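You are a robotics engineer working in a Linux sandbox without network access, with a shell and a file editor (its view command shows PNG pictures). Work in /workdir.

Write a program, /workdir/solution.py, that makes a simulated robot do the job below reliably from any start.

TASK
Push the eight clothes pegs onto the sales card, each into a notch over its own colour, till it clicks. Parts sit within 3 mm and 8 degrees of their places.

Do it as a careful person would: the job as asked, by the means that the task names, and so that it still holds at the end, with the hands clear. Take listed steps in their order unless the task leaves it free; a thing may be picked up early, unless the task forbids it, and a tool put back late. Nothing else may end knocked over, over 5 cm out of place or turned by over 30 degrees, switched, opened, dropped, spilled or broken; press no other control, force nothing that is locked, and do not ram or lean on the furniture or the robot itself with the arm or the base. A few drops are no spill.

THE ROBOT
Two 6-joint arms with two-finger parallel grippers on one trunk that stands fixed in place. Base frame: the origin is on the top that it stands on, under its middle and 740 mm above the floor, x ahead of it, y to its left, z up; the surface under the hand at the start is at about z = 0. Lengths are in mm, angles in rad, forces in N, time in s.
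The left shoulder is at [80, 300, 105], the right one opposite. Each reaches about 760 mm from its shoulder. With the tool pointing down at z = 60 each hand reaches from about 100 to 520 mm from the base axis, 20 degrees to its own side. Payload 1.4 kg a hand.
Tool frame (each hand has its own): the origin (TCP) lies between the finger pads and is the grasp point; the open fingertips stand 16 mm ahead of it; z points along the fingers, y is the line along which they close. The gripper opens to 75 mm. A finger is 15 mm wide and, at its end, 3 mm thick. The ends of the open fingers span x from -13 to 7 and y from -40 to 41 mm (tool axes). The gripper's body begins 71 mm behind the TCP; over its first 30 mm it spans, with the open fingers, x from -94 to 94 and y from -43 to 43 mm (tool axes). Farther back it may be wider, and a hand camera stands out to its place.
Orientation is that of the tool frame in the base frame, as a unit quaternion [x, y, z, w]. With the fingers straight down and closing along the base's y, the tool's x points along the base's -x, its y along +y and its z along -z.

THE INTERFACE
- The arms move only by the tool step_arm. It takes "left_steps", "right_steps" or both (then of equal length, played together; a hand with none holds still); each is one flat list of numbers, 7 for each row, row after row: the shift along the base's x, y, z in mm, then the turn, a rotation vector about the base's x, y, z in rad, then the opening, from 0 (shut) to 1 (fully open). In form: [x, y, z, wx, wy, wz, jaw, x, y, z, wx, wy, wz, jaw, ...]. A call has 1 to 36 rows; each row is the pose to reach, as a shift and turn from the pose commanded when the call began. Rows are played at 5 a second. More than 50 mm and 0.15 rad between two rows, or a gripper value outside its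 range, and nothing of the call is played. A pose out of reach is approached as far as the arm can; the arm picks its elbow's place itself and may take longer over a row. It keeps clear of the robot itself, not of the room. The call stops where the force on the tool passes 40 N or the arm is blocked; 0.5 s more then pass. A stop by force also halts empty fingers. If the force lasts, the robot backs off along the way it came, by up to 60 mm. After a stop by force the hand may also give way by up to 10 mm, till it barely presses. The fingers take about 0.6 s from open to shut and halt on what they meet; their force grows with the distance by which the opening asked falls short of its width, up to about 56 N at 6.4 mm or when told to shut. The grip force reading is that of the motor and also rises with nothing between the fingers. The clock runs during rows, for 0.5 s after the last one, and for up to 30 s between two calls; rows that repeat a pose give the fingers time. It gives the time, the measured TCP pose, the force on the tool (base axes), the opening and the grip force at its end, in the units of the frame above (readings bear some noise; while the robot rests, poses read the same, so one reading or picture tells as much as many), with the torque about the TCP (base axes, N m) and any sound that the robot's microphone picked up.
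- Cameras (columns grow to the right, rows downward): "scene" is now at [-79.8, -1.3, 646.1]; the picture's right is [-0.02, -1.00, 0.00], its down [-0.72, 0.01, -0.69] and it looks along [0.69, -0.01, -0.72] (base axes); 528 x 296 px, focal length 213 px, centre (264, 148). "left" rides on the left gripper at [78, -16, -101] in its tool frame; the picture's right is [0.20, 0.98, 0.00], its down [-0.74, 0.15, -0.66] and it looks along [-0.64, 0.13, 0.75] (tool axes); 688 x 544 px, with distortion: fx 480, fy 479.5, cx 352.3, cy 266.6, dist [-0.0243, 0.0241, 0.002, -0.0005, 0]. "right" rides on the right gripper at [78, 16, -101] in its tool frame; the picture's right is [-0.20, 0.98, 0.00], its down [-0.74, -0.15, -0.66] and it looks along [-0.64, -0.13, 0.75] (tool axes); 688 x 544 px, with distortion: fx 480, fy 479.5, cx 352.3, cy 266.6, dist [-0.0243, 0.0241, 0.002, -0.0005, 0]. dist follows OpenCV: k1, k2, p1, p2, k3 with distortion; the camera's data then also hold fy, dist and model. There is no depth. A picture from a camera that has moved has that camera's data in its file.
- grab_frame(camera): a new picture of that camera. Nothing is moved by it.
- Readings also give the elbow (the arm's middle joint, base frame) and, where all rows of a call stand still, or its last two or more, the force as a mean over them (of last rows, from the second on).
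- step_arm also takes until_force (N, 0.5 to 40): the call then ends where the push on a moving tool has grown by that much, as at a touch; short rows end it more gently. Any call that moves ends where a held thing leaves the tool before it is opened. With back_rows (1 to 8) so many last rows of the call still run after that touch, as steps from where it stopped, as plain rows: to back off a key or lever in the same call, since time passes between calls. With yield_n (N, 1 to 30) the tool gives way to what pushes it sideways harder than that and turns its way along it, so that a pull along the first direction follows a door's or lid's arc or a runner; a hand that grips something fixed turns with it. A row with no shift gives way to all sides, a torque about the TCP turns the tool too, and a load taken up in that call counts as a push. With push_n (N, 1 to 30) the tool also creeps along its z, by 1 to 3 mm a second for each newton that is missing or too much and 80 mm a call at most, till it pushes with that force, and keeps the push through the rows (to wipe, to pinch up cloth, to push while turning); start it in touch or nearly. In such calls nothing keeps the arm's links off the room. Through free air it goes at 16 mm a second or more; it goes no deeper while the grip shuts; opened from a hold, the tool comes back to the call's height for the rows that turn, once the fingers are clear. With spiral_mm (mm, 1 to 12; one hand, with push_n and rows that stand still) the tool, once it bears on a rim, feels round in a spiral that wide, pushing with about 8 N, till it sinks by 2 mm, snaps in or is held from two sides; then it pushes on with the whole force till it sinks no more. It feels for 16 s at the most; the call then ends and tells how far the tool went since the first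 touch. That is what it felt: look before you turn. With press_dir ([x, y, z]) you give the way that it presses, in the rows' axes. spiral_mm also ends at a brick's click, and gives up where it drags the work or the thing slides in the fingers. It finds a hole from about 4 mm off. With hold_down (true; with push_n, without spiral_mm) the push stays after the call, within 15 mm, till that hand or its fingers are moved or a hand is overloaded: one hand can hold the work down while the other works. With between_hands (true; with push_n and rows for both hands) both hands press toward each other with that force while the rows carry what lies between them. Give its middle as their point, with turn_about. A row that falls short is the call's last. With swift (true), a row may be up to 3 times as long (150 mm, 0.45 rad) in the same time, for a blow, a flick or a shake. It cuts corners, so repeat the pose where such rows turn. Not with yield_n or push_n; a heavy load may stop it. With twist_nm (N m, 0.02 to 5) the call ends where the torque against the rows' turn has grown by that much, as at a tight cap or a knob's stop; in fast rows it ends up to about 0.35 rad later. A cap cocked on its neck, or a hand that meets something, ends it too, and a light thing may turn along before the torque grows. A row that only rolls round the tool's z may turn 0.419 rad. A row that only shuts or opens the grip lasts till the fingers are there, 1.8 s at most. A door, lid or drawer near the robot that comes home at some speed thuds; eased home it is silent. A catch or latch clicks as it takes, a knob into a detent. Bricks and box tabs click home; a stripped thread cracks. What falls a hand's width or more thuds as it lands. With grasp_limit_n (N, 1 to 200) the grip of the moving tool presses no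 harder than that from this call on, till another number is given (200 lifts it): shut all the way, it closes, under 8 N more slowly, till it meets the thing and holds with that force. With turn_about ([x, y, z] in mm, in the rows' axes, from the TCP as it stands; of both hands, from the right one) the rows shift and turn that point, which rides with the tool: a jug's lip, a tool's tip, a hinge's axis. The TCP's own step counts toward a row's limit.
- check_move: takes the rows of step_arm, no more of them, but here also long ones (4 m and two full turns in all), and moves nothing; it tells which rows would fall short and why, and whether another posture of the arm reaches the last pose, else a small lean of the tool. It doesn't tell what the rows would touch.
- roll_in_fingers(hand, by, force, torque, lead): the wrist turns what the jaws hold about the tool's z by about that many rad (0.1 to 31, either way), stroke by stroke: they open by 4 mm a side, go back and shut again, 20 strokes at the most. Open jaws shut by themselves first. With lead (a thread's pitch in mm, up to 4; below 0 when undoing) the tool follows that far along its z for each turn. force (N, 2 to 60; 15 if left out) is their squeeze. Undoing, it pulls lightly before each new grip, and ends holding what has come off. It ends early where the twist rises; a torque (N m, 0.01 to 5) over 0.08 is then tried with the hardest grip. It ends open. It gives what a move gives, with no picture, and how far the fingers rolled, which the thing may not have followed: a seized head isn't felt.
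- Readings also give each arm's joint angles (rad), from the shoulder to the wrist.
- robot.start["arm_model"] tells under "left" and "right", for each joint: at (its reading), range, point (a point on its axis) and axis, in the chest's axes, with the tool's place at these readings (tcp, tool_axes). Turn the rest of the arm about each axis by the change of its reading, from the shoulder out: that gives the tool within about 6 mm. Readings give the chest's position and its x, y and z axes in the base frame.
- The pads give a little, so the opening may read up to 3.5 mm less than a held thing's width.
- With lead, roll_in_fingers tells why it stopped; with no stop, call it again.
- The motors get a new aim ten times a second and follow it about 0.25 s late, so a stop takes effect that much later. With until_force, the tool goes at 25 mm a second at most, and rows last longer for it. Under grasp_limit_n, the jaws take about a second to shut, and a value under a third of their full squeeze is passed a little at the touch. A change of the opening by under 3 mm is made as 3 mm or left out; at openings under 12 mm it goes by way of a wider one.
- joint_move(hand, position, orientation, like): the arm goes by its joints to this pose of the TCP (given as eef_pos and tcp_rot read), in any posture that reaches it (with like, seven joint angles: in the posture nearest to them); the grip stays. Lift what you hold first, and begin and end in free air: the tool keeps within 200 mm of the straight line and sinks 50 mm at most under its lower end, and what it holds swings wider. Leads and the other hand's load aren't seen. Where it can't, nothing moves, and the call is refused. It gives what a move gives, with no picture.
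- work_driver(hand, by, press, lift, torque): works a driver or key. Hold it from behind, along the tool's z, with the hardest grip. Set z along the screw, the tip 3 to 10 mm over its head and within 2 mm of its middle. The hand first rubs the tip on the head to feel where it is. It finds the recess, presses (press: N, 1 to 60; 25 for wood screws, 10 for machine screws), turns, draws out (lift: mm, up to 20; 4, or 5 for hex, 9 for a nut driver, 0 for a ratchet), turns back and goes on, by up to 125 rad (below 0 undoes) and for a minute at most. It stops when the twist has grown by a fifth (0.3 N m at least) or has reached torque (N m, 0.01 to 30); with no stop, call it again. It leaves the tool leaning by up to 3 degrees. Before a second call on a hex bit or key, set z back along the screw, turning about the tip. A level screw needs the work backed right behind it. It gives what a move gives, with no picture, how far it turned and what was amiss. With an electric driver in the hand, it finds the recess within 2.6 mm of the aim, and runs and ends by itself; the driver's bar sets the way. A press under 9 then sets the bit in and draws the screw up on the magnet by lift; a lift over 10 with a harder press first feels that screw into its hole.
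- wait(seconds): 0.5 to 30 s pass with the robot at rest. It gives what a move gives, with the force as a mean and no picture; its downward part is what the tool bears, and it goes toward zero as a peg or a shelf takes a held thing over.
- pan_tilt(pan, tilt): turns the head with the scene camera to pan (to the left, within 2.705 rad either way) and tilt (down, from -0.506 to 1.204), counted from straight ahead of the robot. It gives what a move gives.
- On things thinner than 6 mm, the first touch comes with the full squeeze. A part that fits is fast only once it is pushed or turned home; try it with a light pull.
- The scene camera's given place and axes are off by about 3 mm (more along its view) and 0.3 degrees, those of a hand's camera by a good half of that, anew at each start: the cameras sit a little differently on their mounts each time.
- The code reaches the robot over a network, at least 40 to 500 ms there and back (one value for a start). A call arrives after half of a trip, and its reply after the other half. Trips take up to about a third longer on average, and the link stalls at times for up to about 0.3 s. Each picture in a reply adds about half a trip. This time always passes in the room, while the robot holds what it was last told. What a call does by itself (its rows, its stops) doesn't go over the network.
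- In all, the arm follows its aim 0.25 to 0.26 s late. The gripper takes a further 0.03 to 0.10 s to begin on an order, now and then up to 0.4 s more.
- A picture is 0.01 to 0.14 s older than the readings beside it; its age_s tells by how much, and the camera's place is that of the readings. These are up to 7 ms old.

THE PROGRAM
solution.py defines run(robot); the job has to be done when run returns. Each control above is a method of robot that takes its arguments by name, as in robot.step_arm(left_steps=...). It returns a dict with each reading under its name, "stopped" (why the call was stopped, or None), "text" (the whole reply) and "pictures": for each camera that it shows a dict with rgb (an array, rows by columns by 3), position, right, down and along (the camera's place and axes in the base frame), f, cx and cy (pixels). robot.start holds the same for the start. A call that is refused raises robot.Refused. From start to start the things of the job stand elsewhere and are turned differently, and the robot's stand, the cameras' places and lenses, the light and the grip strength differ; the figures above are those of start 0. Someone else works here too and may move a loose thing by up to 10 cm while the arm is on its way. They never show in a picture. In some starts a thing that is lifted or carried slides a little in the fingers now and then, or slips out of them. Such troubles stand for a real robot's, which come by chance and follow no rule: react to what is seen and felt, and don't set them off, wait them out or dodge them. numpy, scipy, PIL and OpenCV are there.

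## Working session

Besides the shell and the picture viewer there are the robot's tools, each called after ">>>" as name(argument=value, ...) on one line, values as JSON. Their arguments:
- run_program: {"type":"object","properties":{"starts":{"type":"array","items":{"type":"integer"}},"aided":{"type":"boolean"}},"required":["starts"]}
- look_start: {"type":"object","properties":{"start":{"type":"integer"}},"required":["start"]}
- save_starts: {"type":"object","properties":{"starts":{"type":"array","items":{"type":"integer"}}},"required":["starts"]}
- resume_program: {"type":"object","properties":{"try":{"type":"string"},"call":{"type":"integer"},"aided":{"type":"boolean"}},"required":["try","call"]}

Start 0 reads:
time_s: 0.0
left_eef_pos: [397.8, 296.4, 109.1]
left_tcp_rot: [0.0, 1.0, -0.002, -0.011]
left_force: [-0.2, 0.4, 0.7]
left_moment: [0.0, 0.01, 0.01]
left_grip_width: 75.1
left_gripper_force: 0.0
left_joint angles: [0.007, 0.45, 0.0, 1.339, 1.375, 1.567, 0.007]
left_elbow: [195.0, 299.1, 342.9]
right_eef_pos: [397.6, -296.9, 117.3]
right_tcp_rot: [-0.001, 1.0, 0.002, -0.019]
right_force: [-0.4, 0.3, 0.0]
right_moment: [0.01, -0.03, -0.02]
right_grip_width: 75.1
right_gripper_force: 0.2
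right_joint angles: [0.007, 0.466, 0.0, 1.285, 1.428, 1.567, 0.005]
right_elbow: [199.0, -298.9, 340.9]
chest position: [0.1, 0.0, 105.1]
chest axes: [[1.0, 0.0, 0.0], [0.0, 1.0, 0.0], [0.0, 0.0, 1.0]]
head pan, tilt: [-0.016, 0.81]
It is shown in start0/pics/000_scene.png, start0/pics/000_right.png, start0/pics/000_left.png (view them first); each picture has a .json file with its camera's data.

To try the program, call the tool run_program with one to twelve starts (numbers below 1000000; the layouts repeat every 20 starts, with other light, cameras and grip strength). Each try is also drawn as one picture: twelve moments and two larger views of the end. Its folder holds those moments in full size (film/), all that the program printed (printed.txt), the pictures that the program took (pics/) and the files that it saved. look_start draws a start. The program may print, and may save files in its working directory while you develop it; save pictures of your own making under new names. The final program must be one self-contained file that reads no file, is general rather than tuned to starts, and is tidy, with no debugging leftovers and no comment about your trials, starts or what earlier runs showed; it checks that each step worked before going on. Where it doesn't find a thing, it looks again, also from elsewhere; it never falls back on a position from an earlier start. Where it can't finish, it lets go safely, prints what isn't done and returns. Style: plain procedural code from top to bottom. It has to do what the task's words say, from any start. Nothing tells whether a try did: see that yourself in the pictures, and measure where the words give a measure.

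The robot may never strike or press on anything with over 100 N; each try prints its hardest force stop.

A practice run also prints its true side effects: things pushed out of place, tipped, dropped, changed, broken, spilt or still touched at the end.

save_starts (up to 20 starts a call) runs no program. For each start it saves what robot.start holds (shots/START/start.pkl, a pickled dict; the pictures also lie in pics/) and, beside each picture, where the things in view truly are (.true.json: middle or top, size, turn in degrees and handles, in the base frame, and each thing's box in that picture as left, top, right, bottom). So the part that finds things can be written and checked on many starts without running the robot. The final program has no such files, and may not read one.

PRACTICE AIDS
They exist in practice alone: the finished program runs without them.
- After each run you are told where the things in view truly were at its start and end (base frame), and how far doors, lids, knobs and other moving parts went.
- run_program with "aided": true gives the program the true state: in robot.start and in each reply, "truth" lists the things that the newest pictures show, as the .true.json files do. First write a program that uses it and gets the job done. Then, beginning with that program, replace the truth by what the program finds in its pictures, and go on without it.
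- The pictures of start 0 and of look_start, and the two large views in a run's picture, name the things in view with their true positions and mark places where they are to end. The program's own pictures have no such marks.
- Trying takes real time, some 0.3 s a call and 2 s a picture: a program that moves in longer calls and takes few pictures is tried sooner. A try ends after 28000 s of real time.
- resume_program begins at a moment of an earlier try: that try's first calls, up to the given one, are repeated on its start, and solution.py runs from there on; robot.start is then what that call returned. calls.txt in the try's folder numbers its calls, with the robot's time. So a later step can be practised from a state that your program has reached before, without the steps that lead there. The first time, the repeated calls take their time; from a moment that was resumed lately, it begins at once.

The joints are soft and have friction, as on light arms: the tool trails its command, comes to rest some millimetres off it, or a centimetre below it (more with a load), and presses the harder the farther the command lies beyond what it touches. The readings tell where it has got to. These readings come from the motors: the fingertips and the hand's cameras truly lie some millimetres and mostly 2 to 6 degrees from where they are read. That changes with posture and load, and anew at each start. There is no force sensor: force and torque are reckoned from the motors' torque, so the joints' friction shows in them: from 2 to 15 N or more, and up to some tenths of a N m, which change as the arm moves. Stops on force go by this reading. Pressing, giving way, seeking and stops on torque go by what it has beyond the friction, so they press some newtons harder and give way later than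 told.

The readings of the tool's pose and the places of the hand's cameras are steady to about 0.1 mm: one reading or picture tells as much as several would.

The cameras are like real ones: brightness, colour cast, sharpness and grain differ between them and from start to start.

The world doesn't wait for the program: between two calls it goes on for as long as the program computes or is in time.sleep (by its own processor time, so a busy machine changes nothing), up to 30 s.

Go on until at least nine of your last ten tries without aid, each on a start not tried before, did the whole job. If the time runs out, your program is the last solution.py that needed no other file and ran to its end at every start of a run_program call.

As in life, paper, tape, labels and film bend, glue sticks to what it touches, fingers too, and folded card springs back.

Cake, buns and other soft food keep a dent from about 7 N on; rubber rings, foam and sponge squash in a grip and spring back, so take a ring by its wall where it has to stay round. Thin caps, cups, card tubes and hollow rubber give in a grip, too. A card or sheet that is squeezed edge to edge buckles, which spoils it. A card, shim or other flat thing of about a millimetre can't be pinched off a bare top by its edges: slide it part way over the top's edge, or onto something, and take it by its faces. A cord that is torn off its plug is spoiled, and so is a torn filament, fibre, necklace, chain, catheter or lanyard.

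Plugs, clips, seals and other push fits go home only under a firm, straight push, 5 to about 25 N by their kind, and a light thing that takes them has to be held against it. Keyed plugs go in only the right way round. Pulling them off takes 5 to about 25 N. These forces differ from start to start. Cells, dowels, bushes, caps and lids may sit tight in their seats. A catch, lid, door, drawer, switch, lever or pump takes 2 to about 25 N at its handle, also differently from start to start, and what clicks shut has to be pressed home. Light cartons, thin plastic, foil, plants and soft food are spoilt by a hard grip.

```bash
cd /workdir; ls -laR . | head -50; for f in start0/pics/*.json; do echo $f; cat $f; echo; done; nproc; free -g; python -c "import sys, cv2, scipy, numpy; print(sys.version, cv2.__version__, scipy.__version__, numpy.__version__)"
```

```text
.:
total 16
drwxr-xr-x  4 agent agent 4096 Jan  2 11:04 .
drwxr-xr-x 22 root  root  4096 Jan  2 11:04 ..
drwxr-xr-x  2 agent agent 4096 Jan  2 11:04 pics
drwxr-xr-x  3 agent agent 4096 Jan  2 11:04 start0

./pics:
total 8
drwxr-xr-x 2 agent agent 4096 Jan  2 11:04 .
drwxr-xr-x 4 agent agent 4096 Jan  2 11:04 ..

./start0:
total 12
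drwxr-xr-x 3 agent agent 4096 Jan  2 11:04 .
drwxr-xr-x 4 agent agent 4096 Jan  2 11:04 ..
drwxr-xr-x 2 agent agent 4096 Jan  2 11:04 pics

./start0/pics:
total 1052
drwxr-xr-x 2 agent agent   4096 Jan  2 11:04 .
drwxr-xr-x 3 agent agent   4096 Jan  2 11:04 ..
-rw-r--r-- 1 agent agent    271 Jan  1  1970 000_left.json
-rw-r--r-- 1 agent agent 463864 Jan  1  1970 000_left.png
-rw-r--r-- 1 agent agent    276 Jan  1  1970 000_right.json
-rw-r--r-- 1 agent agent 367627 Jan  1  1970 000_right.png
-rw-r--r-- 1 agent agent    192 Jan  1  1970 000_scene.json
-rw-r--r-- 1 agent agent 220822 Jan  1  1970 000_scene.png
start0/pics/000_left.json
{"position": [322.1, 280.5, 211.9], "right": [-0.2027, 0.9792, 0.0012], "down": [0.753, 0.1551, 0.6396], "along": [0.626, 0.1306, -0.7688], "f": 480.0, "cx": 352.3, "cy": 266.6, "fy": 479.5, "dist": [-0.0243, 0.0241, 0.002, -0.0005, 0], "model": "radial", "age_s": 0.099}
start0/pics/000_right.json
{"position": [322.8, -280.5, 221.2], "right": [0.2011, 0.9796, -0.0039], "down": [0.7637, -0.1544, 0.6269], "along": [0.6134, -0.1291, -0.7792], "f": 480.0, "cx": 352.3, "cy": 266.6, "fy": 479.5, "dist": [-0.0243, 0.0241, 0.002, -0.0005, 0], "model": "radial", "age_s": 0.102}
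start0/pics/000_scene.json
{"position": [-79.8, -1.3, 646.1], "right": [-0.0153, -0.9999, 0.0], "down": [-0.7237, 0.0111, -0.69], "along": [0.6899, -0.0106, -0.7238], "f": 213.3, "cx": 264.0, "cy": 148.0, "age_s": 0.11}
2
               total        used        free      shared  buff/cache   available
Mem:               3           0           3           0           0           3
Swap:              0           0           0
3.13.15 (main, Aug  5 2026, 12:25:43) [GCC 15.3.0] 4.12.0 1.16.1 2.3.5
```

View /workdir/start0/pics/000_scene.png

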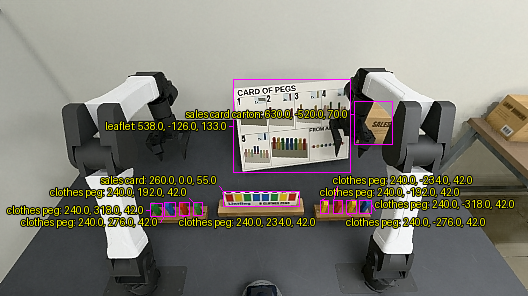

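View /workdir/start0/pics/000_right.png

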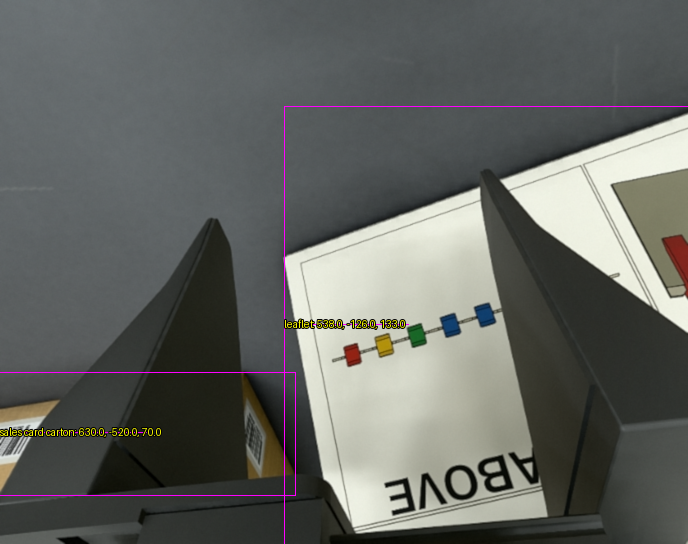

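View /workdir/start0/pics/000_left.png

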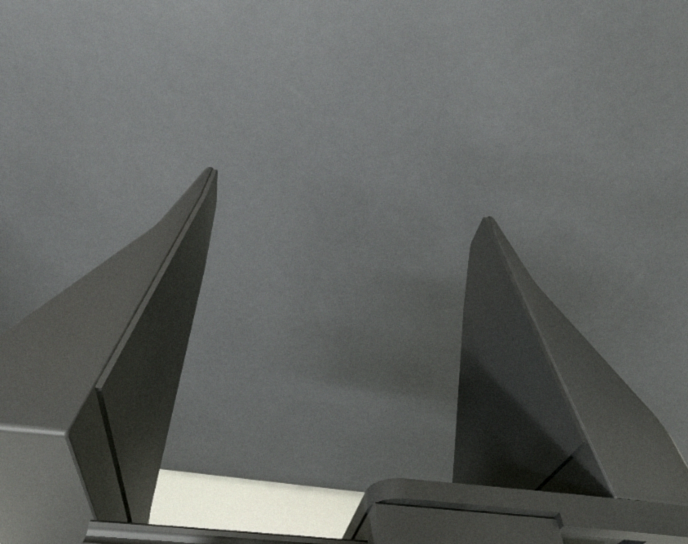

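>>> save_starts(starts=[0,1,2,3,4,5,6,7,8,9,10,11,12,13,14,15,16,17,18,19])

```text
shots/0: start.pkl, pics/000_scene.true.json, pics/000_right.true.json, pics/000_left.true.json
shots/1: start.pkl, pics/000_scene.true.json, pics/000_right.true.json, pics/000_left.true.json
shots/2: start.pkl, pics/000_scene.true.json, pics/000_right.true.json, pics/000_left.true.json
shots/3: start.pkl, pics/000_scene.true.json, pics/000_right.true.json, pics/000_left.true.json
shots/4: start.pkl, pics/000_scene.true.json, pics/000_right.true.json, pics/000_left.true.json
shots/5: start.pkl, pics/000_scene.true.json, pics/000_right.true.json, pics/000_left.true.json
shots/6: start.pkl, pics/000_scene.true.json, pics/000_right.true.json, pics/000_left.true.json
shots/7: start.pkl, pics/000_scene.true.json, pics/000_right.true.json, pics/000_left.true.json
shots/8: start.pkl, pics/000_scene.true.json, pics/000_right.true.json, pics/000_left.true.json
shots/9: start.pkl, pics/000_scene.true.json, pics/000_right.true.json, pics/000_left.true.json
shots/10: start.pkl, pics/000_scene.true.json, pics/000_right.true.json, pics/000_left.true.json
shots/11: start.pkl, pics/000_scene.true.json, pics/000_right.true.json, pics/000_left.true.json
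shots/12: start.pkl, pics/000_scene.true.json, pics/000_right.true.json, pics/000_left.true.json
shots/13: start.pkl, pics/000_scene.true.json, pics/000_right.true.json, pics/000_left.true.json
shots/14: start.pkl, pics/000_scene.true.json, pics/000_right.true.json, pics/000_left.true.json
shots/15: start.pkl, pics/000_scene.true.json, pics/000_right.true.json, pics/000_left.true.json
shots/16: start.pkl, pics/000_scene.true.json, pics/000_right.true.json, pics/000_left.true.json
shots/17: start.pkl, pics/000_scene.true.json, pics/000_right.true.json, pics/000_left.true.json
shots/18: start.pkl, pics/000_scene.true.json, pics/000_right.true.json, pics/000_left.true.json
shots/19: start.pkl, pics/000_scene.true.json, pics/000_right.true.json, pics/000_left.true.json
```

>>> look_start(start=1)

```text
time_s: 0.0
left_eef_pos: [396.1, 296.5, 110.1]
left_tcp_rot: [0.0, 1.0, -0.002, -0.015]
left_force: [-0.3, 0.4, 0.5]
left_moment: [0.0, -0.01, 0.01]
left_grip_width: 75.0
left_gripper_force: 0.0
left_joint angles: [0.007, 0.45, 0.0, 1.335, 1.384, 1.567, 0.007]
left_elbow: [195.0, 299.0, 343.0]
right_eef_pos: [397.5, -296.5, 117.2]
right_tcp_rot: [-0.002, 1.0, 0.002, -0.017]
right_force: [0.0, 0.4, -0.4]
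right_moment: [0.0, 0.02, -0.04]
right_grip_width: 75.0
right_gripper_force: 0.1
right_joint angles: [0.007, 0.464, 0.0, 1.29, 1.422, 1.567, 0.003]
right_elbow: [197.8, -299.0, 341.0]
chest position: [0.1, -0.1, 105.0]
chest axes: [[1.0, 0.0, 0.0], [0.0, 1.0, 0.0], [0.0, 0.0, 1.0]]
head pan, tilt: [0.147, 1.162]
pictures: runs/002_start1/pics/000_scene.png, runs/002_start1/pics/000_right.png, runs/002_start1/pics/000_left.png
```

```bash
cd /workdir; ls . shots shots/0 shots/0/pics
```

```text
.:
pics
runs
shots
start0

shots:
0
1
10
11
12
13
14
15
16
17
18
19
2
3
4
5
6
7
8
9

shots/0:
pics
start.pkl

shots/0/pics:
000_left.json
000_left.png
000_left.true.json
000_right.json
000_right.png
000_right.true.json
000_scene.json
000_scene.png
000_scene.true.json
```

```bash
cd /workdir; cat shots/0/pics/000_scene.true.json; echo; cat shots/1/pics/000_scene.true.json; echo; python -c "
import pickle
d=pickle.load(open('shots/0/start.pkl','rb'))
for k,v in d.items():
    if k=='pictures':
        for c,p in v.items(): print(c,{a:(b if a!='rgb' else b.shape) for a,b in p.items()})
    else: print(k,repr(v))
"
```

```text
{"time_s": 0.0, "things": [{"name": "clothes peg", "centre": [240.0, 234.0, 42.0], "size": [12.0, 16.0, 72.0], "yaw": -90.0, "tilt": 0, "foot_top_z": [6.0, 78.0], "box": [179, 202, 189, 215]}, {"name": "clothes peg", "centre": [240.0, -192.0, 42.0], "size": [12.0, 16.0, 72.0], "yaw": -90.0, "tilt": 0, "foot_top_z": [6.0, 78.0], "box": [320, 200, 328, 213]}, {"name": "clothes peg", "centre": [240.0, 318.0, 42.0], "size": [12.0, 16.0, 72.0], "yaw": -90.0, "tilt": 0, "foot_top_z": [6.0, 78.0], "box": [150, 203, 162, 216]}, {"name": "clothes peg", "centre": [240.0, -318.0, 42.0], "size": [12.0, 16.0, 72.0], "yaw": -90.0, "tilt": 0, "foot_top_z": [6.0, 78.0], "box":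 [359, 200, 371, 213]}, {"name": "clothes peg", "centre": [240.0, 276.0, 42.0], "size": [12.0, 16.0, 72.0], "yaw": -90.0, "tilt": 0, "foot_top_z": [6.0, 78.0], "box": [164, 202, 175, 216]}, {"name": "clothes peg", "centre": [240.0, 192.0, 42.0], "size": [12.0, 16.0, 72.0], "yaw": -90.0, "tilt": 0, "foot_top_z": [6.0, 78.0], "box": [193, 202, 202, 215]}, {"name": "clothes peg", "centre": [240.0, -276.0, 42.0], "size": [12.0, 16.0, 72.0], "yaw": -90.0, "tilt": 0, "foot_top_z": [6.0, 78.0], "box": [346, 200, 356, 213]}, {"name": "clothes peg", "centre": [240.0, -234.0, 42.0], "size": [12.0, 16.0, 72.0], "yaw": -90.0, "tilt": 0, "foot_top_z": [6.0, 78.0], "box": [333, 200, 342, 213]}, {"name": "leaflet", "centre": [538.0, -126.0, 133.0], "size": [420.0, 193.0, 265.0], "yaw": -82.0, "tilt": 0, "foot_top_z": [0.0, 265.0], "box": [233, 79, 350, 172]}, {"name": "sales card carton", "centre": [630.0, -520.0, 70.0], "size": [220.0, 150.0, 140.0], "yaw": -93.0, "tilt": 0, "foot_top_z": [0.0, 140.0], "box": [354, 101, 392, 144]}, {"name": "sales card", "centre": [260.0, 0.0, 55.0], "size": [224.0, 2.0, 98.0], "yaw": -90.0, "tilt": 0, "foot_top_z": [6.0, 104.0], "box": [223, 191, 299, 206]}]}
{"time_s": 0.0, "things": [{"name": "clothes peg", "centre": [290.0, 234.0, 42.0], "size": [12.0, 16.0, 72.0], "yaw": -90.0, "tilt": 0, "foot_top_z": [6.0, 78.0], "box": [212, 94, 220, 108]}, {"name": "clothes peg", "centre": [290.0, -192.0, 42.0], "size": [12.0, 16.0, 72.0], "yaw": -90.0, "tilt": 0, "foot_top_z": [6.0, 78.0], "box": [337, 109, 347, 122]}, {"name": "clothes peg", "centre": [290.0, 318.0, 42.0], "size": [12.0, 16.0, 72.0], "yaw": -90.0, "tilt": 0, "foot_top_z": [6.0, 78.0], "box": [188, 91, 197, 105]}, {"name": "clothes peg", "centre": [290.0, -318.0, 42.0], "size": [12.0, 16.0,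 72.0], "yaw": -90.0, "tilt": 0, "foot_top_z": [6.0, 78.0], "box": [375, 114, 389, 127]}, {"name": "clothes peg", "centre": [290.0, 276.0, 42.0], "size": [12.0, 16.0, 72.0], "yaw": -90.0, "tilt": 0, "foot_top_z": [6.0, 78.0], "box": [200, 93, 209, 106]}, {"name": "clothes peg", "centre": [290.0, 192.0, 42.0], "size": [12.0, 16.0, 72.0], "yaw": -90.0, "tilt": 0, "foot_top_z": [6.0, 78.0], "box": [225, 96, 232, 109]}, {"name": "clothes peg", "centre": [290.0, -276.0, 42.0], "size": [12.0, 16.0, 72.0], "yaw": -90.0, "tilt": 0, "foot_top_z": [6.0, 78.0], "box": [363, 113, 375, 125]}, {"name": "clothes peg", "centre": [290.0, -234.0, 42.0], "size": [12.0, 16.0, 72.0], "yaw": -90.0, "tilt": 0, "foot_top_z": [6.0, 78.0], "box": [350, 111, 361, 124]}, {"name": "leaflet", "centre": [508.0, 26.0, 133.0], "size": [420.0, 193.0, 265.0], "yaw": -100.0, "tilt": 0, "foot_top_z": [0.0, 265.0], "box": [225, 0, 368, 102]}, {"name": "sales card", "centre": [310.0, 0.0, 55.0], "size": [224.0, 2.0, 98.0], "yaw": -90.0, "tilt": 0, "foot_top_z": [6.0, 104.0], "box": [251, 89, 322, 112]}, {"name": "sales card carton", "centre": [680.0, -520.0, 70.0], "size": [220.0, 150.0, 140.0], "yaw": -93.0, "tilt": 0, "foot_top_z": [0.0, 140.0], "box": [391, 13, 451, 67]}]}
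stopped None
text 'time_s: 0.0\nleft_eef_pos: [397.8, 296.4, 109.1]\nleft_tcp_rot: [0.0, 1.0, -0.002, -0.011]\nleft_force: [-0.2, 0.4, 0.7]\nleft_moment: [0.0, 0.01, 0.01]\nleft_grip_width: 75.1\nleft_gripper_force: 0.0\nleft_joint angles: [0.007, 0.45, 0.0, 1.339, 1.375, 1.567, 0.007]\nleft_elbow: [195.0, 299.1, 342.9]\nright_eef_pos: [397.6, -296.9, 117.3]\nright_tcp_rot: [-0.001, 1.0, 0.002, -0.019]\nright_force: [-0.4, 0.3, 0.0]\nright_moment: [0.01, -0.03, -0.02]\nright_grip_width: 75.1\nright_gripper_force: 0.2\nright_joint angles: [0.007, 0.466, 0.0, 1.285, 1.428, 1.567, 0.005]\nright_elbow: [199.0, -298.9, 340.9]\nchest position: [0.1, 0.0, 105.1]\nchest axes: [[1.0, 0.0, 0.0], [0.0, 1.0, 0.0], [0.0, 0.0, 1.0]]\nhead pan, tilt: [-0.016, 0.81]'
time_s 0.0
left_eef_pos [397.8, 296.4, 109.1]
left_tcp_rot [0.0, 1.0, -0.002, -0.011]
left_force [-0.2, 0.4, 0.7]
left_moment [0.0, 0.01, 0.01]
left_grip_width 75.1
left_gripper_force 0.0
left_joint angles [0.007, 0.45, 0.0, 1.339, 1.375, 1.567, 0.007]
left_elbow [195.0, 299.1, 342.9]
right_eef_pos [397.6, -296.9, 117.3]
right_tcp_rot [-0.001, 1.0, 0.002, -0.019]
right_force [-0.4, 0.3, 0.0]
right_moment [0.01, -0.03, -0.02]
right_grip_width 75.1
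right_gripper_force 0.2
right_joint angles [0.007, 0.466, 0.0, 1.285, 1.428, 1.567, 0.005]
right_elbow [199.0, -298.9, 340.9]
chest position [0.1, 0.0, 105.1]
chest axes [[1.0, 0.0, 0.0], [0.0, 1.0, 0.0], [0.0, 0.0, 1.0]]
head pan, tilt [-0.016, 0.81]
scene {'position': array([-79.8,  -1.3, 646.1]), 'right': array([-0.0153, -0.9999,  0.    ]), 'down': array([-0.7237,  0.0111, -0.69  ]), 'along': array([ 0.6899, -0.0106, -0.7238]), 'f': 213.3, 'cx': 264.0, 'cy': 148.0, 'age_s': 0.11, 'rgb': (296, 528, 3)}
right {'position': array([ 322.8, -280.5,  221.2]), 'right': array([ 0.2011,  0.9796, -0.0039]), 'down': array([ 0.7637, -0.1544,  0.6269]), 'along': array([ 0.6134, -0.1291, -0.7792]), 'f': 480.0, 'cx': 352.3, 'cy': 266.6, 'fy': 479.5, 'dist': array([-0.0243,  0.0241,  0.002 , -0.0005,  0.    ]), 'model': 'radial', 'age_s': 0.102, 'rgb': (544, 688, 3)}
left {'position': array([322.1, 280.5, 211.9]), 'right': array([-0.2027,  0.9792,  0.0012]), 'down': array([0.753 , 0.1551, 0.6396]), 'along': array([ 0.626 ,  0.1306, -0.7688]), 'f': 480.0, 'cx': 352.3, 'cy': 266.6, 'fy': 479.5, 'dist': array([-0.0243,  0.0241,  0.002 , -0.0005,  0.    ]), 'model': 'radial', 'age_s': 0.099, 'rgb': (544, 688, 3)}
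arm_model {'left': {'at': [0.00785, 0.45012, 0.0, 1.33797, 1.3748, 1.56696, 0.00733], 'range': [[-2.58309, 3.01942], [-1.53589, 2.05949], [0.0, 0.0], [0.03491, 3.05433], [-1.53589, 1.53589], [0.03491, 3.10669], [-2.05949, 2.05949]], 'point': [[60.0, 300.0, -40.9], [80.0, 299.8, 0.0], [80.0, 299.8, 0.0], [194.9, 298.9, 237.7], [447.0, 297.0, 243.5], [484.9, 296.7, 168.7], [444.7, 296.9, 134.2]], 'axis': [[0.0, 0.0, -1.0], [0.0078, 1.0, 0.0], [0.0, 0.0, 0.0], [0.0078, 1.0, 0.0], [0.0078, 1.0, 0.0], [0.9997, -0.0078, -0.0214], [0.0214, 0.0037, 0.9998]], 'slides': [False, False, False, False, False, False, False], 'tcp': [397.9, 296.4, 4.2], 'tool_axes': [[-0.9998, 0.0005, 0.0214], [0.0004, 1.0, -0.0037], [-0.0214, -0.0037, -0.9998]]}, 'right': {'at': [0.00698, 0.4667, 0.0, 1.28543, 1.42716, 1.56696, 0.00506], 'range': [[-2.58309, 3.01942], [-1.53589, 2.05949], [0.0, 0.0], [0.03491, 3.05433], [-1.53589, 1.53589], [0.03491, 3.10669], [-2.05949, 2.05949]], 'point': [[60.0, -300.0, -40.9], [80.0, -299.8, 0.0], [80.0, -299.8, 0.0], [198.8, -299.0, 235.8], [450.6, -297.3, 250.6], [487.3, -297.0, 175.2], [446.5, -297.2, 141.4]], 'axis': [[0.0, 0.0, 1.0], [-0.0069, 1.0, 0.0], [0.0, 0.0, 0.0], [-0.0069, 1.0, 0.0], [-0.0069, 1.0, 0.0], [-0.9993, -0.0069, 0.0378], [-0.0378, 0.0036, -0.9993]], 'slides': [False, False, False, False, False, False, False], 'tcp': [397.5, -296.8, 12.2], 'tool_axes': [[-0.9993, -0.0018, 0.0378], [-0.0016, 1.0, 0.0036], [-0.0378, 0.0036, -0.9993]]}}
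```

View /workdir/runs/002_start1/pics/000_scene.png

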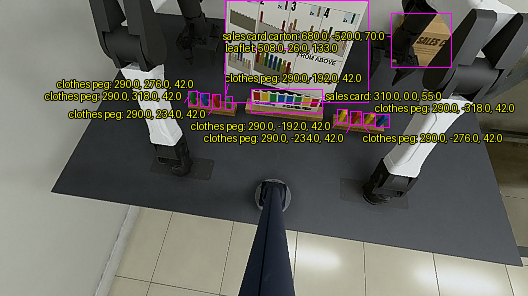

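```bash
cd /workdir; cat > /tmp/tab.py <<'E'
import json,pickle
for s in range(20):
    t=json.load(open(f'shots/{s}/pics/000_scene.true.json'))['things']
    d=pickle.load(open(f'shots/{s}/start.pkl','rb'))
    print(s,d['head pan, tilt'],d['left_eef_pos'],d['right_eef_pos'],d['pictures']['scene']['position'],d['pictures']['scene']['f'],d['pictures']['left']['f'], d['chest position'])
    print('   pegs',[(tuple(x['centre'][:2]),x['yaw']) for x in t if x['name']=='clothes peg'], {tuple(x['size']) for x in t if x['name']=='clothes peg'})
    print('   ',[(x['name'],x['centre'],x['size'],x['yaw']) for x in t if x['name']!='clothes peg'])
E
python /tmp/tab.py
python - <<'E'
import cv2,numpy as np
ims=[cv2.imread(f'/workdir/shots/{s}/pics/000_scene.png') for s in range(20)]
cv2.imwrite('/tmp/all_a.png',np.vstack([np.hstack(ims[i*3:i*3+3]) for i in range(4)]))
im=ims[0][70:240,130:400]
cv2.imwrite('/tmp/z0.png',cv2.resize(im,None,fx=5,fy=5,interpolation=cv2.INTER_CUBIC))
E
```

```text
0 [-0.016, 0.81] [397.8, 296.4, 109.1] [397.6, -296.9, 117.3] [-79.8  -1.3 646.1] 213.3 480.0 [0.1, 0.0, 105.1]
   pegs [((240.0, 234.0), -90.0), ((240.0, -192.0), -90.0), ((240.0, 318.0), -90.0), ((240.0, -318.0), -90.0), ((240.0, 276.0), -90.0), ((240.0, 192.0), -90.0), ((240.0, -276.0), -90.0), ((240.0, -234.0), -90.0)] {(12.0, 16.0, 72.0)}
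    [('leaflet', [538.0, -126.0, 133.0], [420.0, 193.0, 265.0], -82.0), ('sales card carton', [630.0, -520.0, 70.0], [220.0, 150.0, 140.0], -93.0), ('sales card', [260.0, 0.0, 55.0], [224.0, 2.0, 98.0], -90.0)]
1 [0.147, 1.162] [396.1, 296.5, 110.1] [397.5, -296.5, 117.2] [-101.9    8.6  621.3] 202.2 480.0 [0.1, -0.1, 105.0]
   pegs [((290.0, 234.0), -90.0), ((290.0, -192.0), -90.0), ((290.0, 318.0), -90.0), ((290.0, -318.0), -90.0), ((290.0, 276.0), -90.0), ((290.0, 192.0), -90.0), ((290.0, -276.0), -90.0), ((290.0, -234.0), -90.0)] {(12.0, 16.0, 72.0)}
    [('leaflet', [508.0, 26.0, 133.0], [420.0, 193.0, 265.0], -100.0), ('sales card', [310.0, 0.0, 55.0], [224.0, 2.0, 98.0], -90.0), ('sales card carton', [680.0, -520.0, 70.0], [220.0, 150.0, 140.0], -93.0)]
2 [-0.368, 0.976] [397.6, 296.9, 105.8] [304.8, -297.0, 123.5] [-93.6 -25.6 633.5] 240.5 480.0 [0.1, 0.0, 105.2]
   pegs [((190.0, 134.0), -90.0), ((190.0, -292.0), -90.0), ((190.0, 218.0), -90.0), ((190.0, 176.0), -90.0), ((190.0, 92.0), -90.0), ((190.0, -334.0), -90.0)] {(12.0, 16.0, 72.0)}
    [('leaflet', [403.0, -240.0, 133.0], [420.0, 193.0, 265.0], -81.0), ('sales card', [210.0, -100.0, 55.0], [224.0, 2.0, 98.0], -90.0), ('sales card carton', [580.0, -620.0, 70.0], [220.0, 150.0, 140.0], -93.0)]
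3 [-0.281, 0.829] [397.1, 296.9, 109.4] [396.7, -296.4, 117.6] [-83.9 -21.9 644.5] 244.8 480.0 [0.1, 0.0, 104.9]
   pegs [((290.0, 184.0), -90.0), ((290.0, -242.0), -90.0), ((290.0, 268.0), -90.0), ((290.0, -368.0), -90.0), ((290.0, 226.0), -90.0), ((290.0, 142.0), -90.0), ((290.0, -326.0), -90.0), ((290.0, -284.0), -90.0)] {(12.0, 16.0, 72.0)}
    [('leaflet', [605.0, -189.0, 133.0], [420.0, 193.0, 265.0], -80.0), ('sales card', [310.0, -50.0, 55.0], [224.0, 2.0, 98.0], -90.0), ('sales card carton', [680.0, -570.0, 70.0], [220.0, 150.0, 140.0], -93.0)]
4 [-0.003, 0.771] [395.8, 296.6, 109.5] [397.6, -296.8, 117.3] [-7.810e+01 -3.000e-01  6.492e+02] 195.0 480.0 [0.1, 0.1, 105.1]
   pegs [((290.0, 184.0), -90.0), ((290.0, -242.0), -90.0), ((290.0, 268.0), -90.0), ((290.0, -368.0), -90.0), ((290.0, 226.0), -90.0), ((290.0, 142.0), -90.0), ((290.0, -326.0), -90.0), ((290.0, -284.0), -90.0)] {(12.0, 16.0, 72.0)}
    [('leaflet', [567.0, -160.0, 133.0], [420.0, 193.0, 265.0], -97.0), ('sales card', [310.0, -50.0, 55.0], [224.0, 2.0, 98.0], -90.0), ('sales card carton', [680.0, -570.0, 70.0], [220.0, 150.0, 140.0], -93.0)]
5 [0.045, 0.88] [397.7, 296.7, 99.8] [397.2, -296.5, 117.3] [-83.5   3.5 640.5] 197.0 480.0 [-0.1, 0.3, 105.1]
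   pegs [((290.0, 234.0), -90.0), ((290.0, -192.0), -90.0), ((290.0, 318.0), -90.0), ((290.0, -318.0), -90.0), ((290.0, 276.0), -90.0), ((290.0, 192.0), -90.0), ((290.0, -276.0), -90.0), ((290.0, -234.0), -90.0)] {(12.0, 16.0, 72.0)}
    [('sales card', [310.0, 0.0, 55.0], [224.0, 2.0, 98.0], -90.0), ('leaflet', [606.0, -20.0, 133.0], [420.0, 193.0, 265.0], -105.0), ('sales card carton', [680.0, -520.0, 70.0], [220.0, 150.0, 140.0], -93.0)]
6 [-0.293, 1.114] [396.7, 296.5, 109.6] [396.7, -296.1, 117.6] [-100.5  -18.1  624.2] 199.0 480.0 [0.1, 0.0, 105.0]
   pegs [((240.0, 184.0), -90.0), ((240.0, -242.0), -90.0), ((240.0, 268.0), -90.0), ((240.0, -368.0), -90.0), ((240.0, 226.0), -90.0), ((240.0, 142.0), -90.0), ((240.0, -326.0), -90.0), ((240.0, -284.0), -90.0)] {(12.0, 16.0, 72.0)}
    [('leaflet', [499.0, 39.0, 133.0], [420.0, 193.0, 265.0], -104.0), ('sales card', [260.0, -50.0, 55.0], [224.0, 2.0, 98.0], -90.0), ('sales card carton', [630.0, -570.0, 70.0], [220.0, 150.0, 140.0], -93.0)]
7 [0.113, 1.082] [305.4, 297.2, 125.4] [396.5, -296.8, 118.6] [-96.    7.3 626.3] 192.8 480.0 [-0.1, -0.0, 104.9]
   pegs [((240.0, 234.0), -90.0), ((240.0, -192.0), -90.0), ((240.0, 318.0), -90.0), ((240.0, -318.0), -90.0), ((240.0, 276.0), -90.0), ((240.0, 192.0), -90.0), ((240.0, -276.0), -90.0), ((240.0, -234.0), -90.0)] {(12.0, 16.0, 72.0)}
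    [('leaflet', [436.0, 58.0, 133.0], [420.0, 193.0, 265.0], -99.0), ('sales card', [260.0, 0.0, 55.0], [224.0, 2.0, 98.0], -90.0), ('sales card carton', [630.0, -520.0, 70.0], [220.0, 150.0, 140.0], -93.0)]
8 [-0.271, 0.827] [398.4, 296.4, 109.5] [397.8, -296.6, 117.5] [-83.5 -21.1 644.7] 178.6 480.0 [0.2, 0.0, 105.2]
   pegs [((290.0, 134.0), -90.0), ((290.0, -292.0), -90.0), ((290.0, 218.0), -90.0), ((290.0, 176.0), -90.0), ((290.0, 92.0), -90.0), ((290.0, -376.0), -90.0), ((290.0, -334.0), -90.0)] {(12.0, 16.0, 72.0)}
    [('sales card', [310.0, -100.0, 55.0], [224.0, 2.0, 98.0], -90.0), ('leaflet', [518.0, -88.0, 133.0], [420.0, 193.0, 265.0], -86.0), ('sales card carton', [680.0, -620.0, 70.0], [220.0, 150.0, 140.0], -93.0)]
9 [-0.202, 1.077] [396.6, 297.3, 109.2] [272.4, -462.4, 116.0] [-96.6 -13.  626.7] 201.8 480.0 [0.0, 0.1, 104.8]
   pegs [((190.0, 134.0), -90.0), ((190.0, -292.0), -90.0), ((190.0, 218.0), -90.0), ((190.0, 176.0), -90.0), ((190.0, 92.0), -90.0), ((190.0, -376.0), -90.0), ((190.0, -334.0), -90.0)] {(12.0, 16.0, 72.0)}
    [('leaflet', [492.0, 7.0, 133.0], [420.0, 193.0, 265.0], -78.0), ('sales card carton', [580.0, -620.0, 70.0], [220.0, 150.0, 140.0], -93.0), ('sales card', [210.0, -100.0, 55.0], [224.0, 2.0, 98.0], -90.0)]
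10 [-0.175, 1.014] [396.3, 296.3, 110.0] [397.5, -296.4, 118.1] [-92.3 -11.9 630.9] 243.6 480.0 [0.1, 0.0, 105.2]
   pegs [((290.0, 84.0), -90.0), ((290.0, -342.0), -90.0), ((290.0, 168.0), -90.0), ((290.0, 126.0), -90.0), ((290.0, 42.0), -90.0), ((290.0, -384.0), -90.0)] {(12.0, 16.0, 72.0)}
    [('sales card', [310.0, -150.0, 55.0], [224.0, 2.0, 98.0], -90.0), ('leaflet', [588.0, -141.0, 133.0], [420.0, 193.0, 265.0], -82.0)]
11 [-0.028, 1.005] [396.9, 297.0, 110.0] [396.9, -296.5, 117.9] [-90.7  -1.9 631.4] 233.0 480.0 [-0.1, -0.2, 105.0]
   pegs [((290.0, 234.0), -90.0), ((290.0, -192.0), -90.0), ((290.0, 318.0), -90.0), ((290.0, -318.0), -90.0), ((290.0, 276.0), -90.0), ((290.0, 192.0), -90.0), ((290.0, -276.0), -90.0), ((290.0, -234.0), -90.0)] {(12.0, 16.0, 72.0)}
    [('leaflet', [531.0, -36.0, 133.0], [420.0, 193.0, 265.0], -80.0), ('sales card', [310.0, 0.0, 55.0], [224.0, 2.0, 98.0], -90.0), ('sales card carton', [680.0, -520.0, 70.0], [220.0, 150.0, 140.0], -93.0)]
12 [-0.169, 1.012] [394.4, 296.4, 110.2] [397.0, -296.8, 115.6] [-92.1 -11.7 630.9] 183.3 480.0 [0.0, -0.0, 105.1]
   pegs [((290.0, 184.0), -90.0), ((290.0, -242.0), -90.0), ((290.0, 268.0), -90.0), ((290.0, -368.0), -90.0), ((290.0, 226.0), -90.0), ((290.0, 142.0), -90.0), ((290.0, -326.0), -90.0), ((290.0, -284.0), -90.0)] {(12.0, 16.0, 72.0)}
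    [('sales card', [310.0, -50.0, 55.0], [224.0, 2.0, 98.0], -90.0), ('leaflet', [604.0, -47.0, 133.0], [420.0, 193.0, 265.0], -94.0), ('sales card carton', [680.0, -570.0, 70.0], [220.0, 150.0, 140.0], -93.0)]
13 [0.066, 0.873] [396.6, 296.9, 109.5] [396.4, -296.4, 117.6] [-83.1   5.1 641.2] 199.2 480.0 [-0.0, 0.1, 105.2]
   pegs [((290.0, 184.0), -90.0), ((290.0, -242.0), -90.0), ((290.0, 268.0), -90.0), ((290.0, -368.0), -90.0), ((290.0, 226.0), -90.0), ((290.0, 142.0), -90.0), ((290.0, -326.0), -90.0), ((290.0, -284.0), -90.0)] {(12.0, 16.0, 72.0)}
    [('sales card', [310.0, -50.0, 55.0], [224.0, 2.0, 98.0], -90.0), ('leaflet', [540.0, 43.0, 133.0], [420.0, 193.0, 265.0], -101.0), ('sales card carton', [680.0, -570.0, 70.0], [220.0, 150.0, 140.0], -93.0)]
14 [-0.229, 1.045] [393.7, 296.5, 113.3] [395.0, -296.9, 120.9] [-95.  -15.1 628.6] 234.5 480.0 [-0.0, 0.0, 104.9]
   pegs [((240.0, 134.0), -90.0), ((240.0, -292.0), -90.0), ((240.0, 218.0), -90.0), ((240.0, 176.0), -90.0), ((240.0, 92.0), -90.0), ((240.0, -376.0), -90.0), ((240.0, -334.0), -90.0)] {(12.0, 16.0, 72.0)}
    [('leaflet', [515.0, -131.0, 133.0], [420.0, 193.0, 265.0], -93.0), ('sales card', [260.0, -100.0, 55.0], [224.0, 2.0, 98.0], -90.0), ('sales card carton', [630.0, -620.0, 70.0], [220.0, 150.0, 140.0], -93.0)]
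15 [-0.12, 1.03] [397.5, 296.5, 109.6] [396.2, -296.0, 117.8] [-92.8  -8.1 629.6] 212.3 480.0 [0.1, -0.1, 105.2]
   pegs [((290.0, 134.0), -90.0), ((290.0, -292.0), -90.0), ((290.0, 218.0), -90.0), ((290.0, 176.0), -90.0), ((290.0, 92.0), -90.0), ((290.0, -376.0), -90.0), ((290.0, -334.0), -90.0)] {(12.0, 16.0, 72.0)}
    [('leaflet', [567.0, -169.0, 133.0], [420.0, 193.0, 265.0], -109.0), ('sales card', [310.0, -100.0, 55.0], [224.0, 2.0, 98.0], -90.0), ('sales card carton', [680.0, -620.0, 70.0], [220.0, 150.0, 140.0], -93.0)]
16 [0.126, 0.904] [396.9, 296.3, 115.7] [396.8, -296.7, 124.2] [-85.2   9.5 638.8] 213.6 480.0 [-0.1, 0.1, 105.1]
   pegs [((240.0, 284.0), -90.0), ((240.0, -142.0), -90.0), ((240.0, 368.0), -90.0), ((240.0, -268.0), -90.0), ((240.0, 326.0), -90.0), ((240.0, 242.0), -90.0), ((240.0, -226.0), -90.0), ((240.0, -184.0), -90.0)] {(12.0, 16.0, 72.0)}
    [('leaflet', [514.0, 58.0, 133.0], [420.0, 193.0, 265.0], -91.0), ('sales card', [260.0, 50.0, 55.0], [224.0, 2.0, 98.0], -90.0), ('sales card carton', [630.0, -470.0, 70.0], [220.0, 150.0, 140.0], -93.0)]
17 [-0.051, 0.948] [397.1, 296.7, 109.7] [396.9, -296.8, 117.6] [-87.2  -3.7 635.5] 194.6 480.0 [0.1, -0.1, 105.0]
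   pegs [((290.0, 134.0), -90.0), ((290.0, -292.0), -90.0), ((290.0, 218.0), -90.0), ((290.0, 176.0), -90.0), ((290.0, 92.0), -90.0), ((290.0, -376.0), -90.0), ((290.0, -334.0), -90.0)] {(12.0, 16.0, 72.0)}
    [('leaflet', [542.0, -151.0, 133.0], [420.0, 193.0, 265.0], -95.0), ('sales card', [310.0, -100.0, 55.0], [224.0, 2.0, 98.0], -90.0), ('sales card carton', [680.0, -620.0, 70.0], [220.0, 150.0, 140.0], -93.0)]
18 [0.042, 1.201] [396.7, 296.7, 101.7] [397.6, -296.7, 118.5] [-104.2    2.3  619.2] 180.3 480.0 [0.1, -0.0, 105.1]
   pegs [((240.0, 134.0), -90.0), ((240.0, -292.0), -90.0), ((240.0, 218.0), -90.0), ((240.0, 176.0), -90.0), ((240.0, 92.0), -90.0), ((240.0, -334.0), -90.0)] {(12.0, 16.0, 72.0)}
    [('sales card', [260.0, -100.0, 55.0], [224.0, 2.0, 98.0], -90.0), ('leaflet', [498.0, -44.0, 133.0], [420.0, 193.0, 265.0], -80.0), ('sales card carton', [630.0, -620.0, 70.0], [220.0, 150.0, 140.0], -93.0)]
19 [-0.276, 1.133] [398.2, 296.1, 108.6] [397.0, -296.8, 117.2] [-101.4  -16.6  623.2] 201.1 480.0 [-0.0, 0.3, 105.0]
   pegs [((290.0, 184.0), -90.0), ((290.0, -242.0), -90.0), ((290.0, 268.0), -90.0), ((290.0, -368.0), -90.0), ((290.0, 226.0), -90.0), ((290.0, 142.0), -90.0), ((290.0, -326.0), -90.0), ((290.0, -284.0), -90.0)] {(12.0, 16.0, 72.0)}
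    [('sales card', [310.0, -50.0, 55.0], [224.0, 2.0, 98.0], -90.0), ('leaflet', [618.0, -54.0, 133.0], [420.0, 193.0, 265.0], -104.0), ('sales card carton', [680.0, -570.0, 70.0], [220.0, 150.0, 140.0], -93.0)]
```

View /tmp/z0.png

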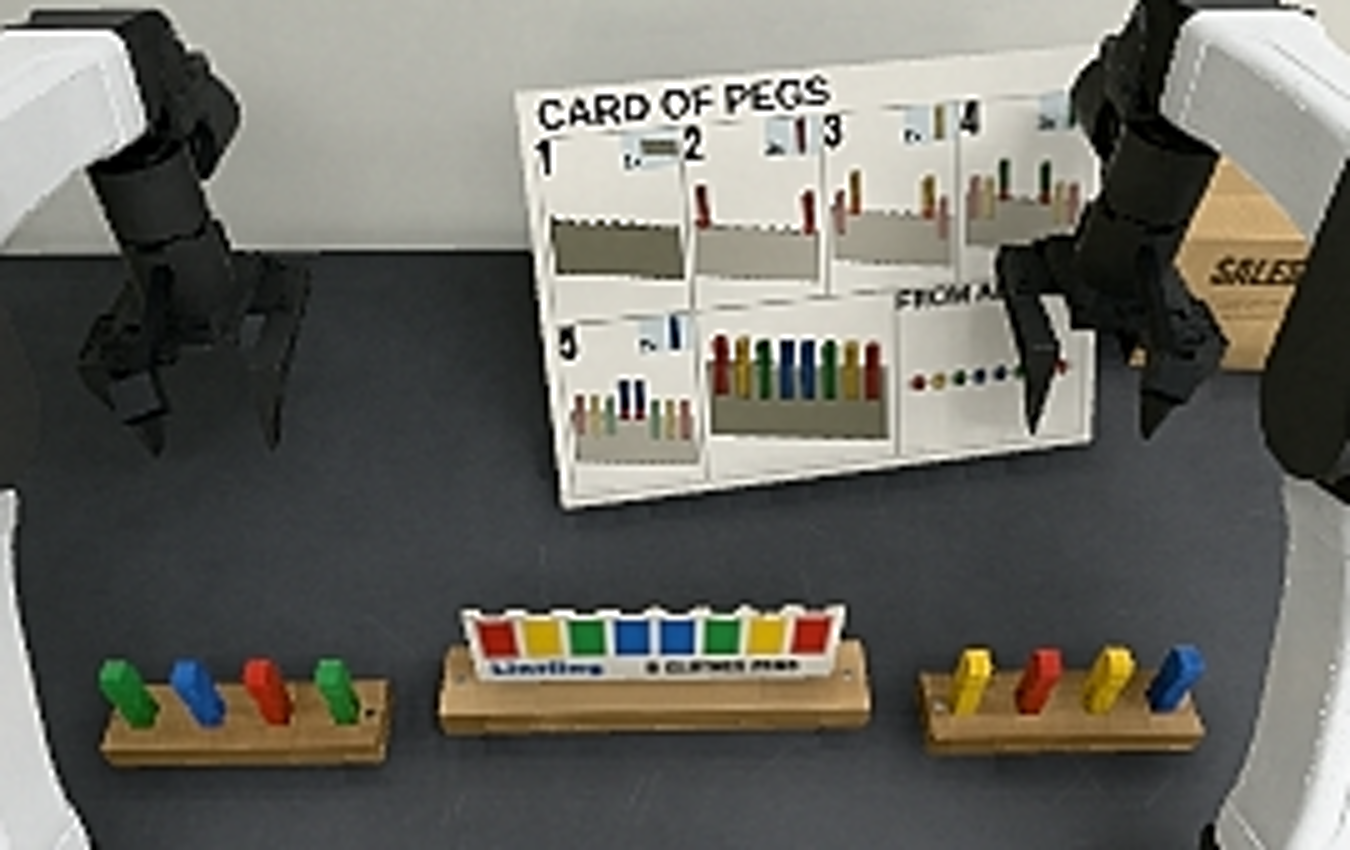

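View /tmp/all_a.png

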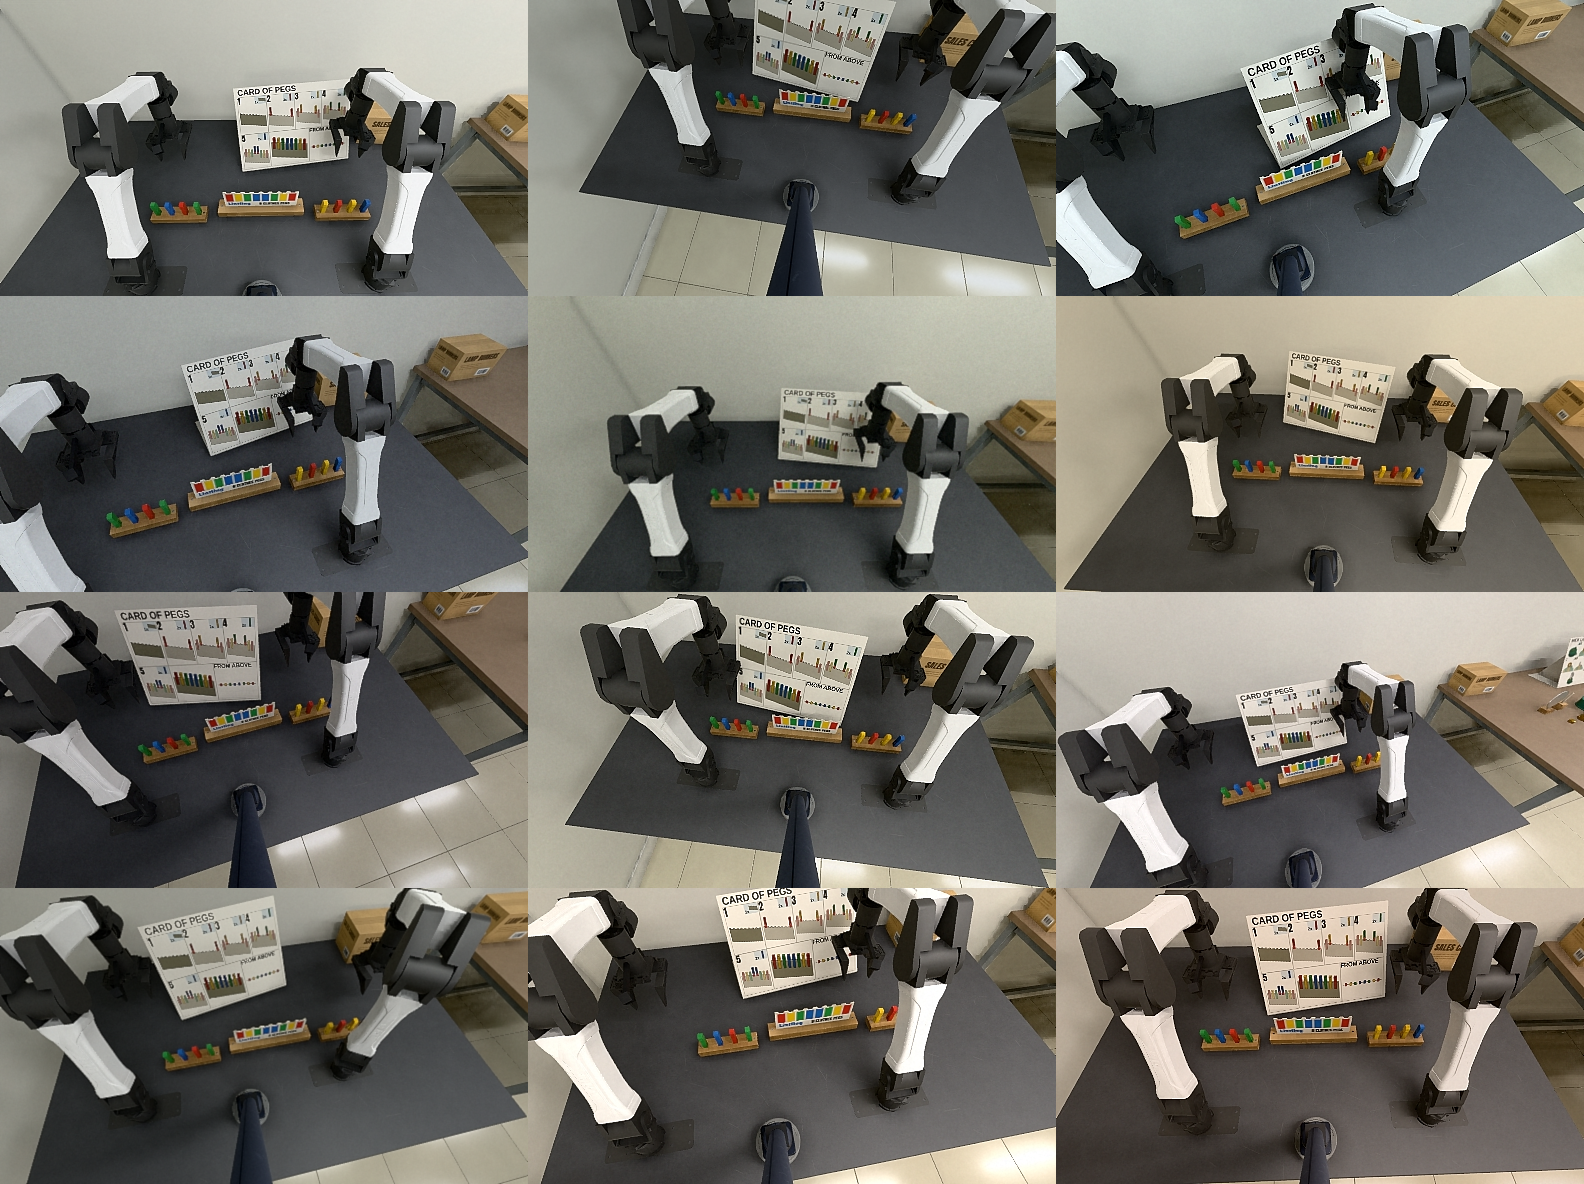

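```bash
mkdir -p /workdir/dev; cd /workdir; cat > solution.py <<'E'
import numpy as np, pickle
from scipy.spatial.transform import Rotation as Rot
DOWN=Rot.from_quat([0,1,0,0])
def run(robot):
    st={'r':robot.start}
    log=[]
    def go(h,p,R=DOWN,jaw=1.0,hold=2,**kw):
        r=st['r']
        d=np.array(p,float)-r[h+'_eef_pos']
        w=(R*Rot.from_quat(r[h+'_tcp_rot']).inv()).as_rotvec()
        n=int(max(1,np.ceil(np.linalg.norm(d)/30),np.ceil(np.linalg.norm(w)/0.12)))
        rows=[]
        for i in list(range(1,n+1))+[n]*hold:
            rows+=list(d*i/n)+list(w*i/n)+[jaw]
        r=robot.step_arm(**{h+'_steps':[float(x) for x in rows]},**kw)
        st['r']=r
        print(h,'to',p,'->',r[h+'_eef_pos'],r[h+'_tcp_rot'],r[h+'_force'],r['stopped'],list(r['pictures']),r['time_s'])
        log.append(r)
        return r
    r=go('left',[300,255,170]); print(r['text']); print(r.keys())
    r=go('left',[240,255,140])
    r=go('left',[240,234,110])
    r=go('left',[240,234,110])
    r=go('left',[240,234,200])
    r=go('left',[260,40,200])
    r=go('left',[260,40,160])
    r=go('left',[230,40,135])
    r=go('left',[230,40,200])
    r=go('left',[260,250,200])
    r=go('right',[300,-300,200])
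    r=go('right',[240,-255,140])
    R=Rot.from_euler('z',90,degrees=True)*DOWN
    r=go('right',[240,-255,140],R)
    r=go('right',[240,-320,120],R)
    r=go('right',[240,-255,200],R)
    r=go('right',[260,-100,170],R)
    r=robot.grab_frame(camera='scene'); print(r.keys()); print(r['text'])
    pickle.dump(log,open('log.pkl','wb'))
E
```

```text
(no output)
```

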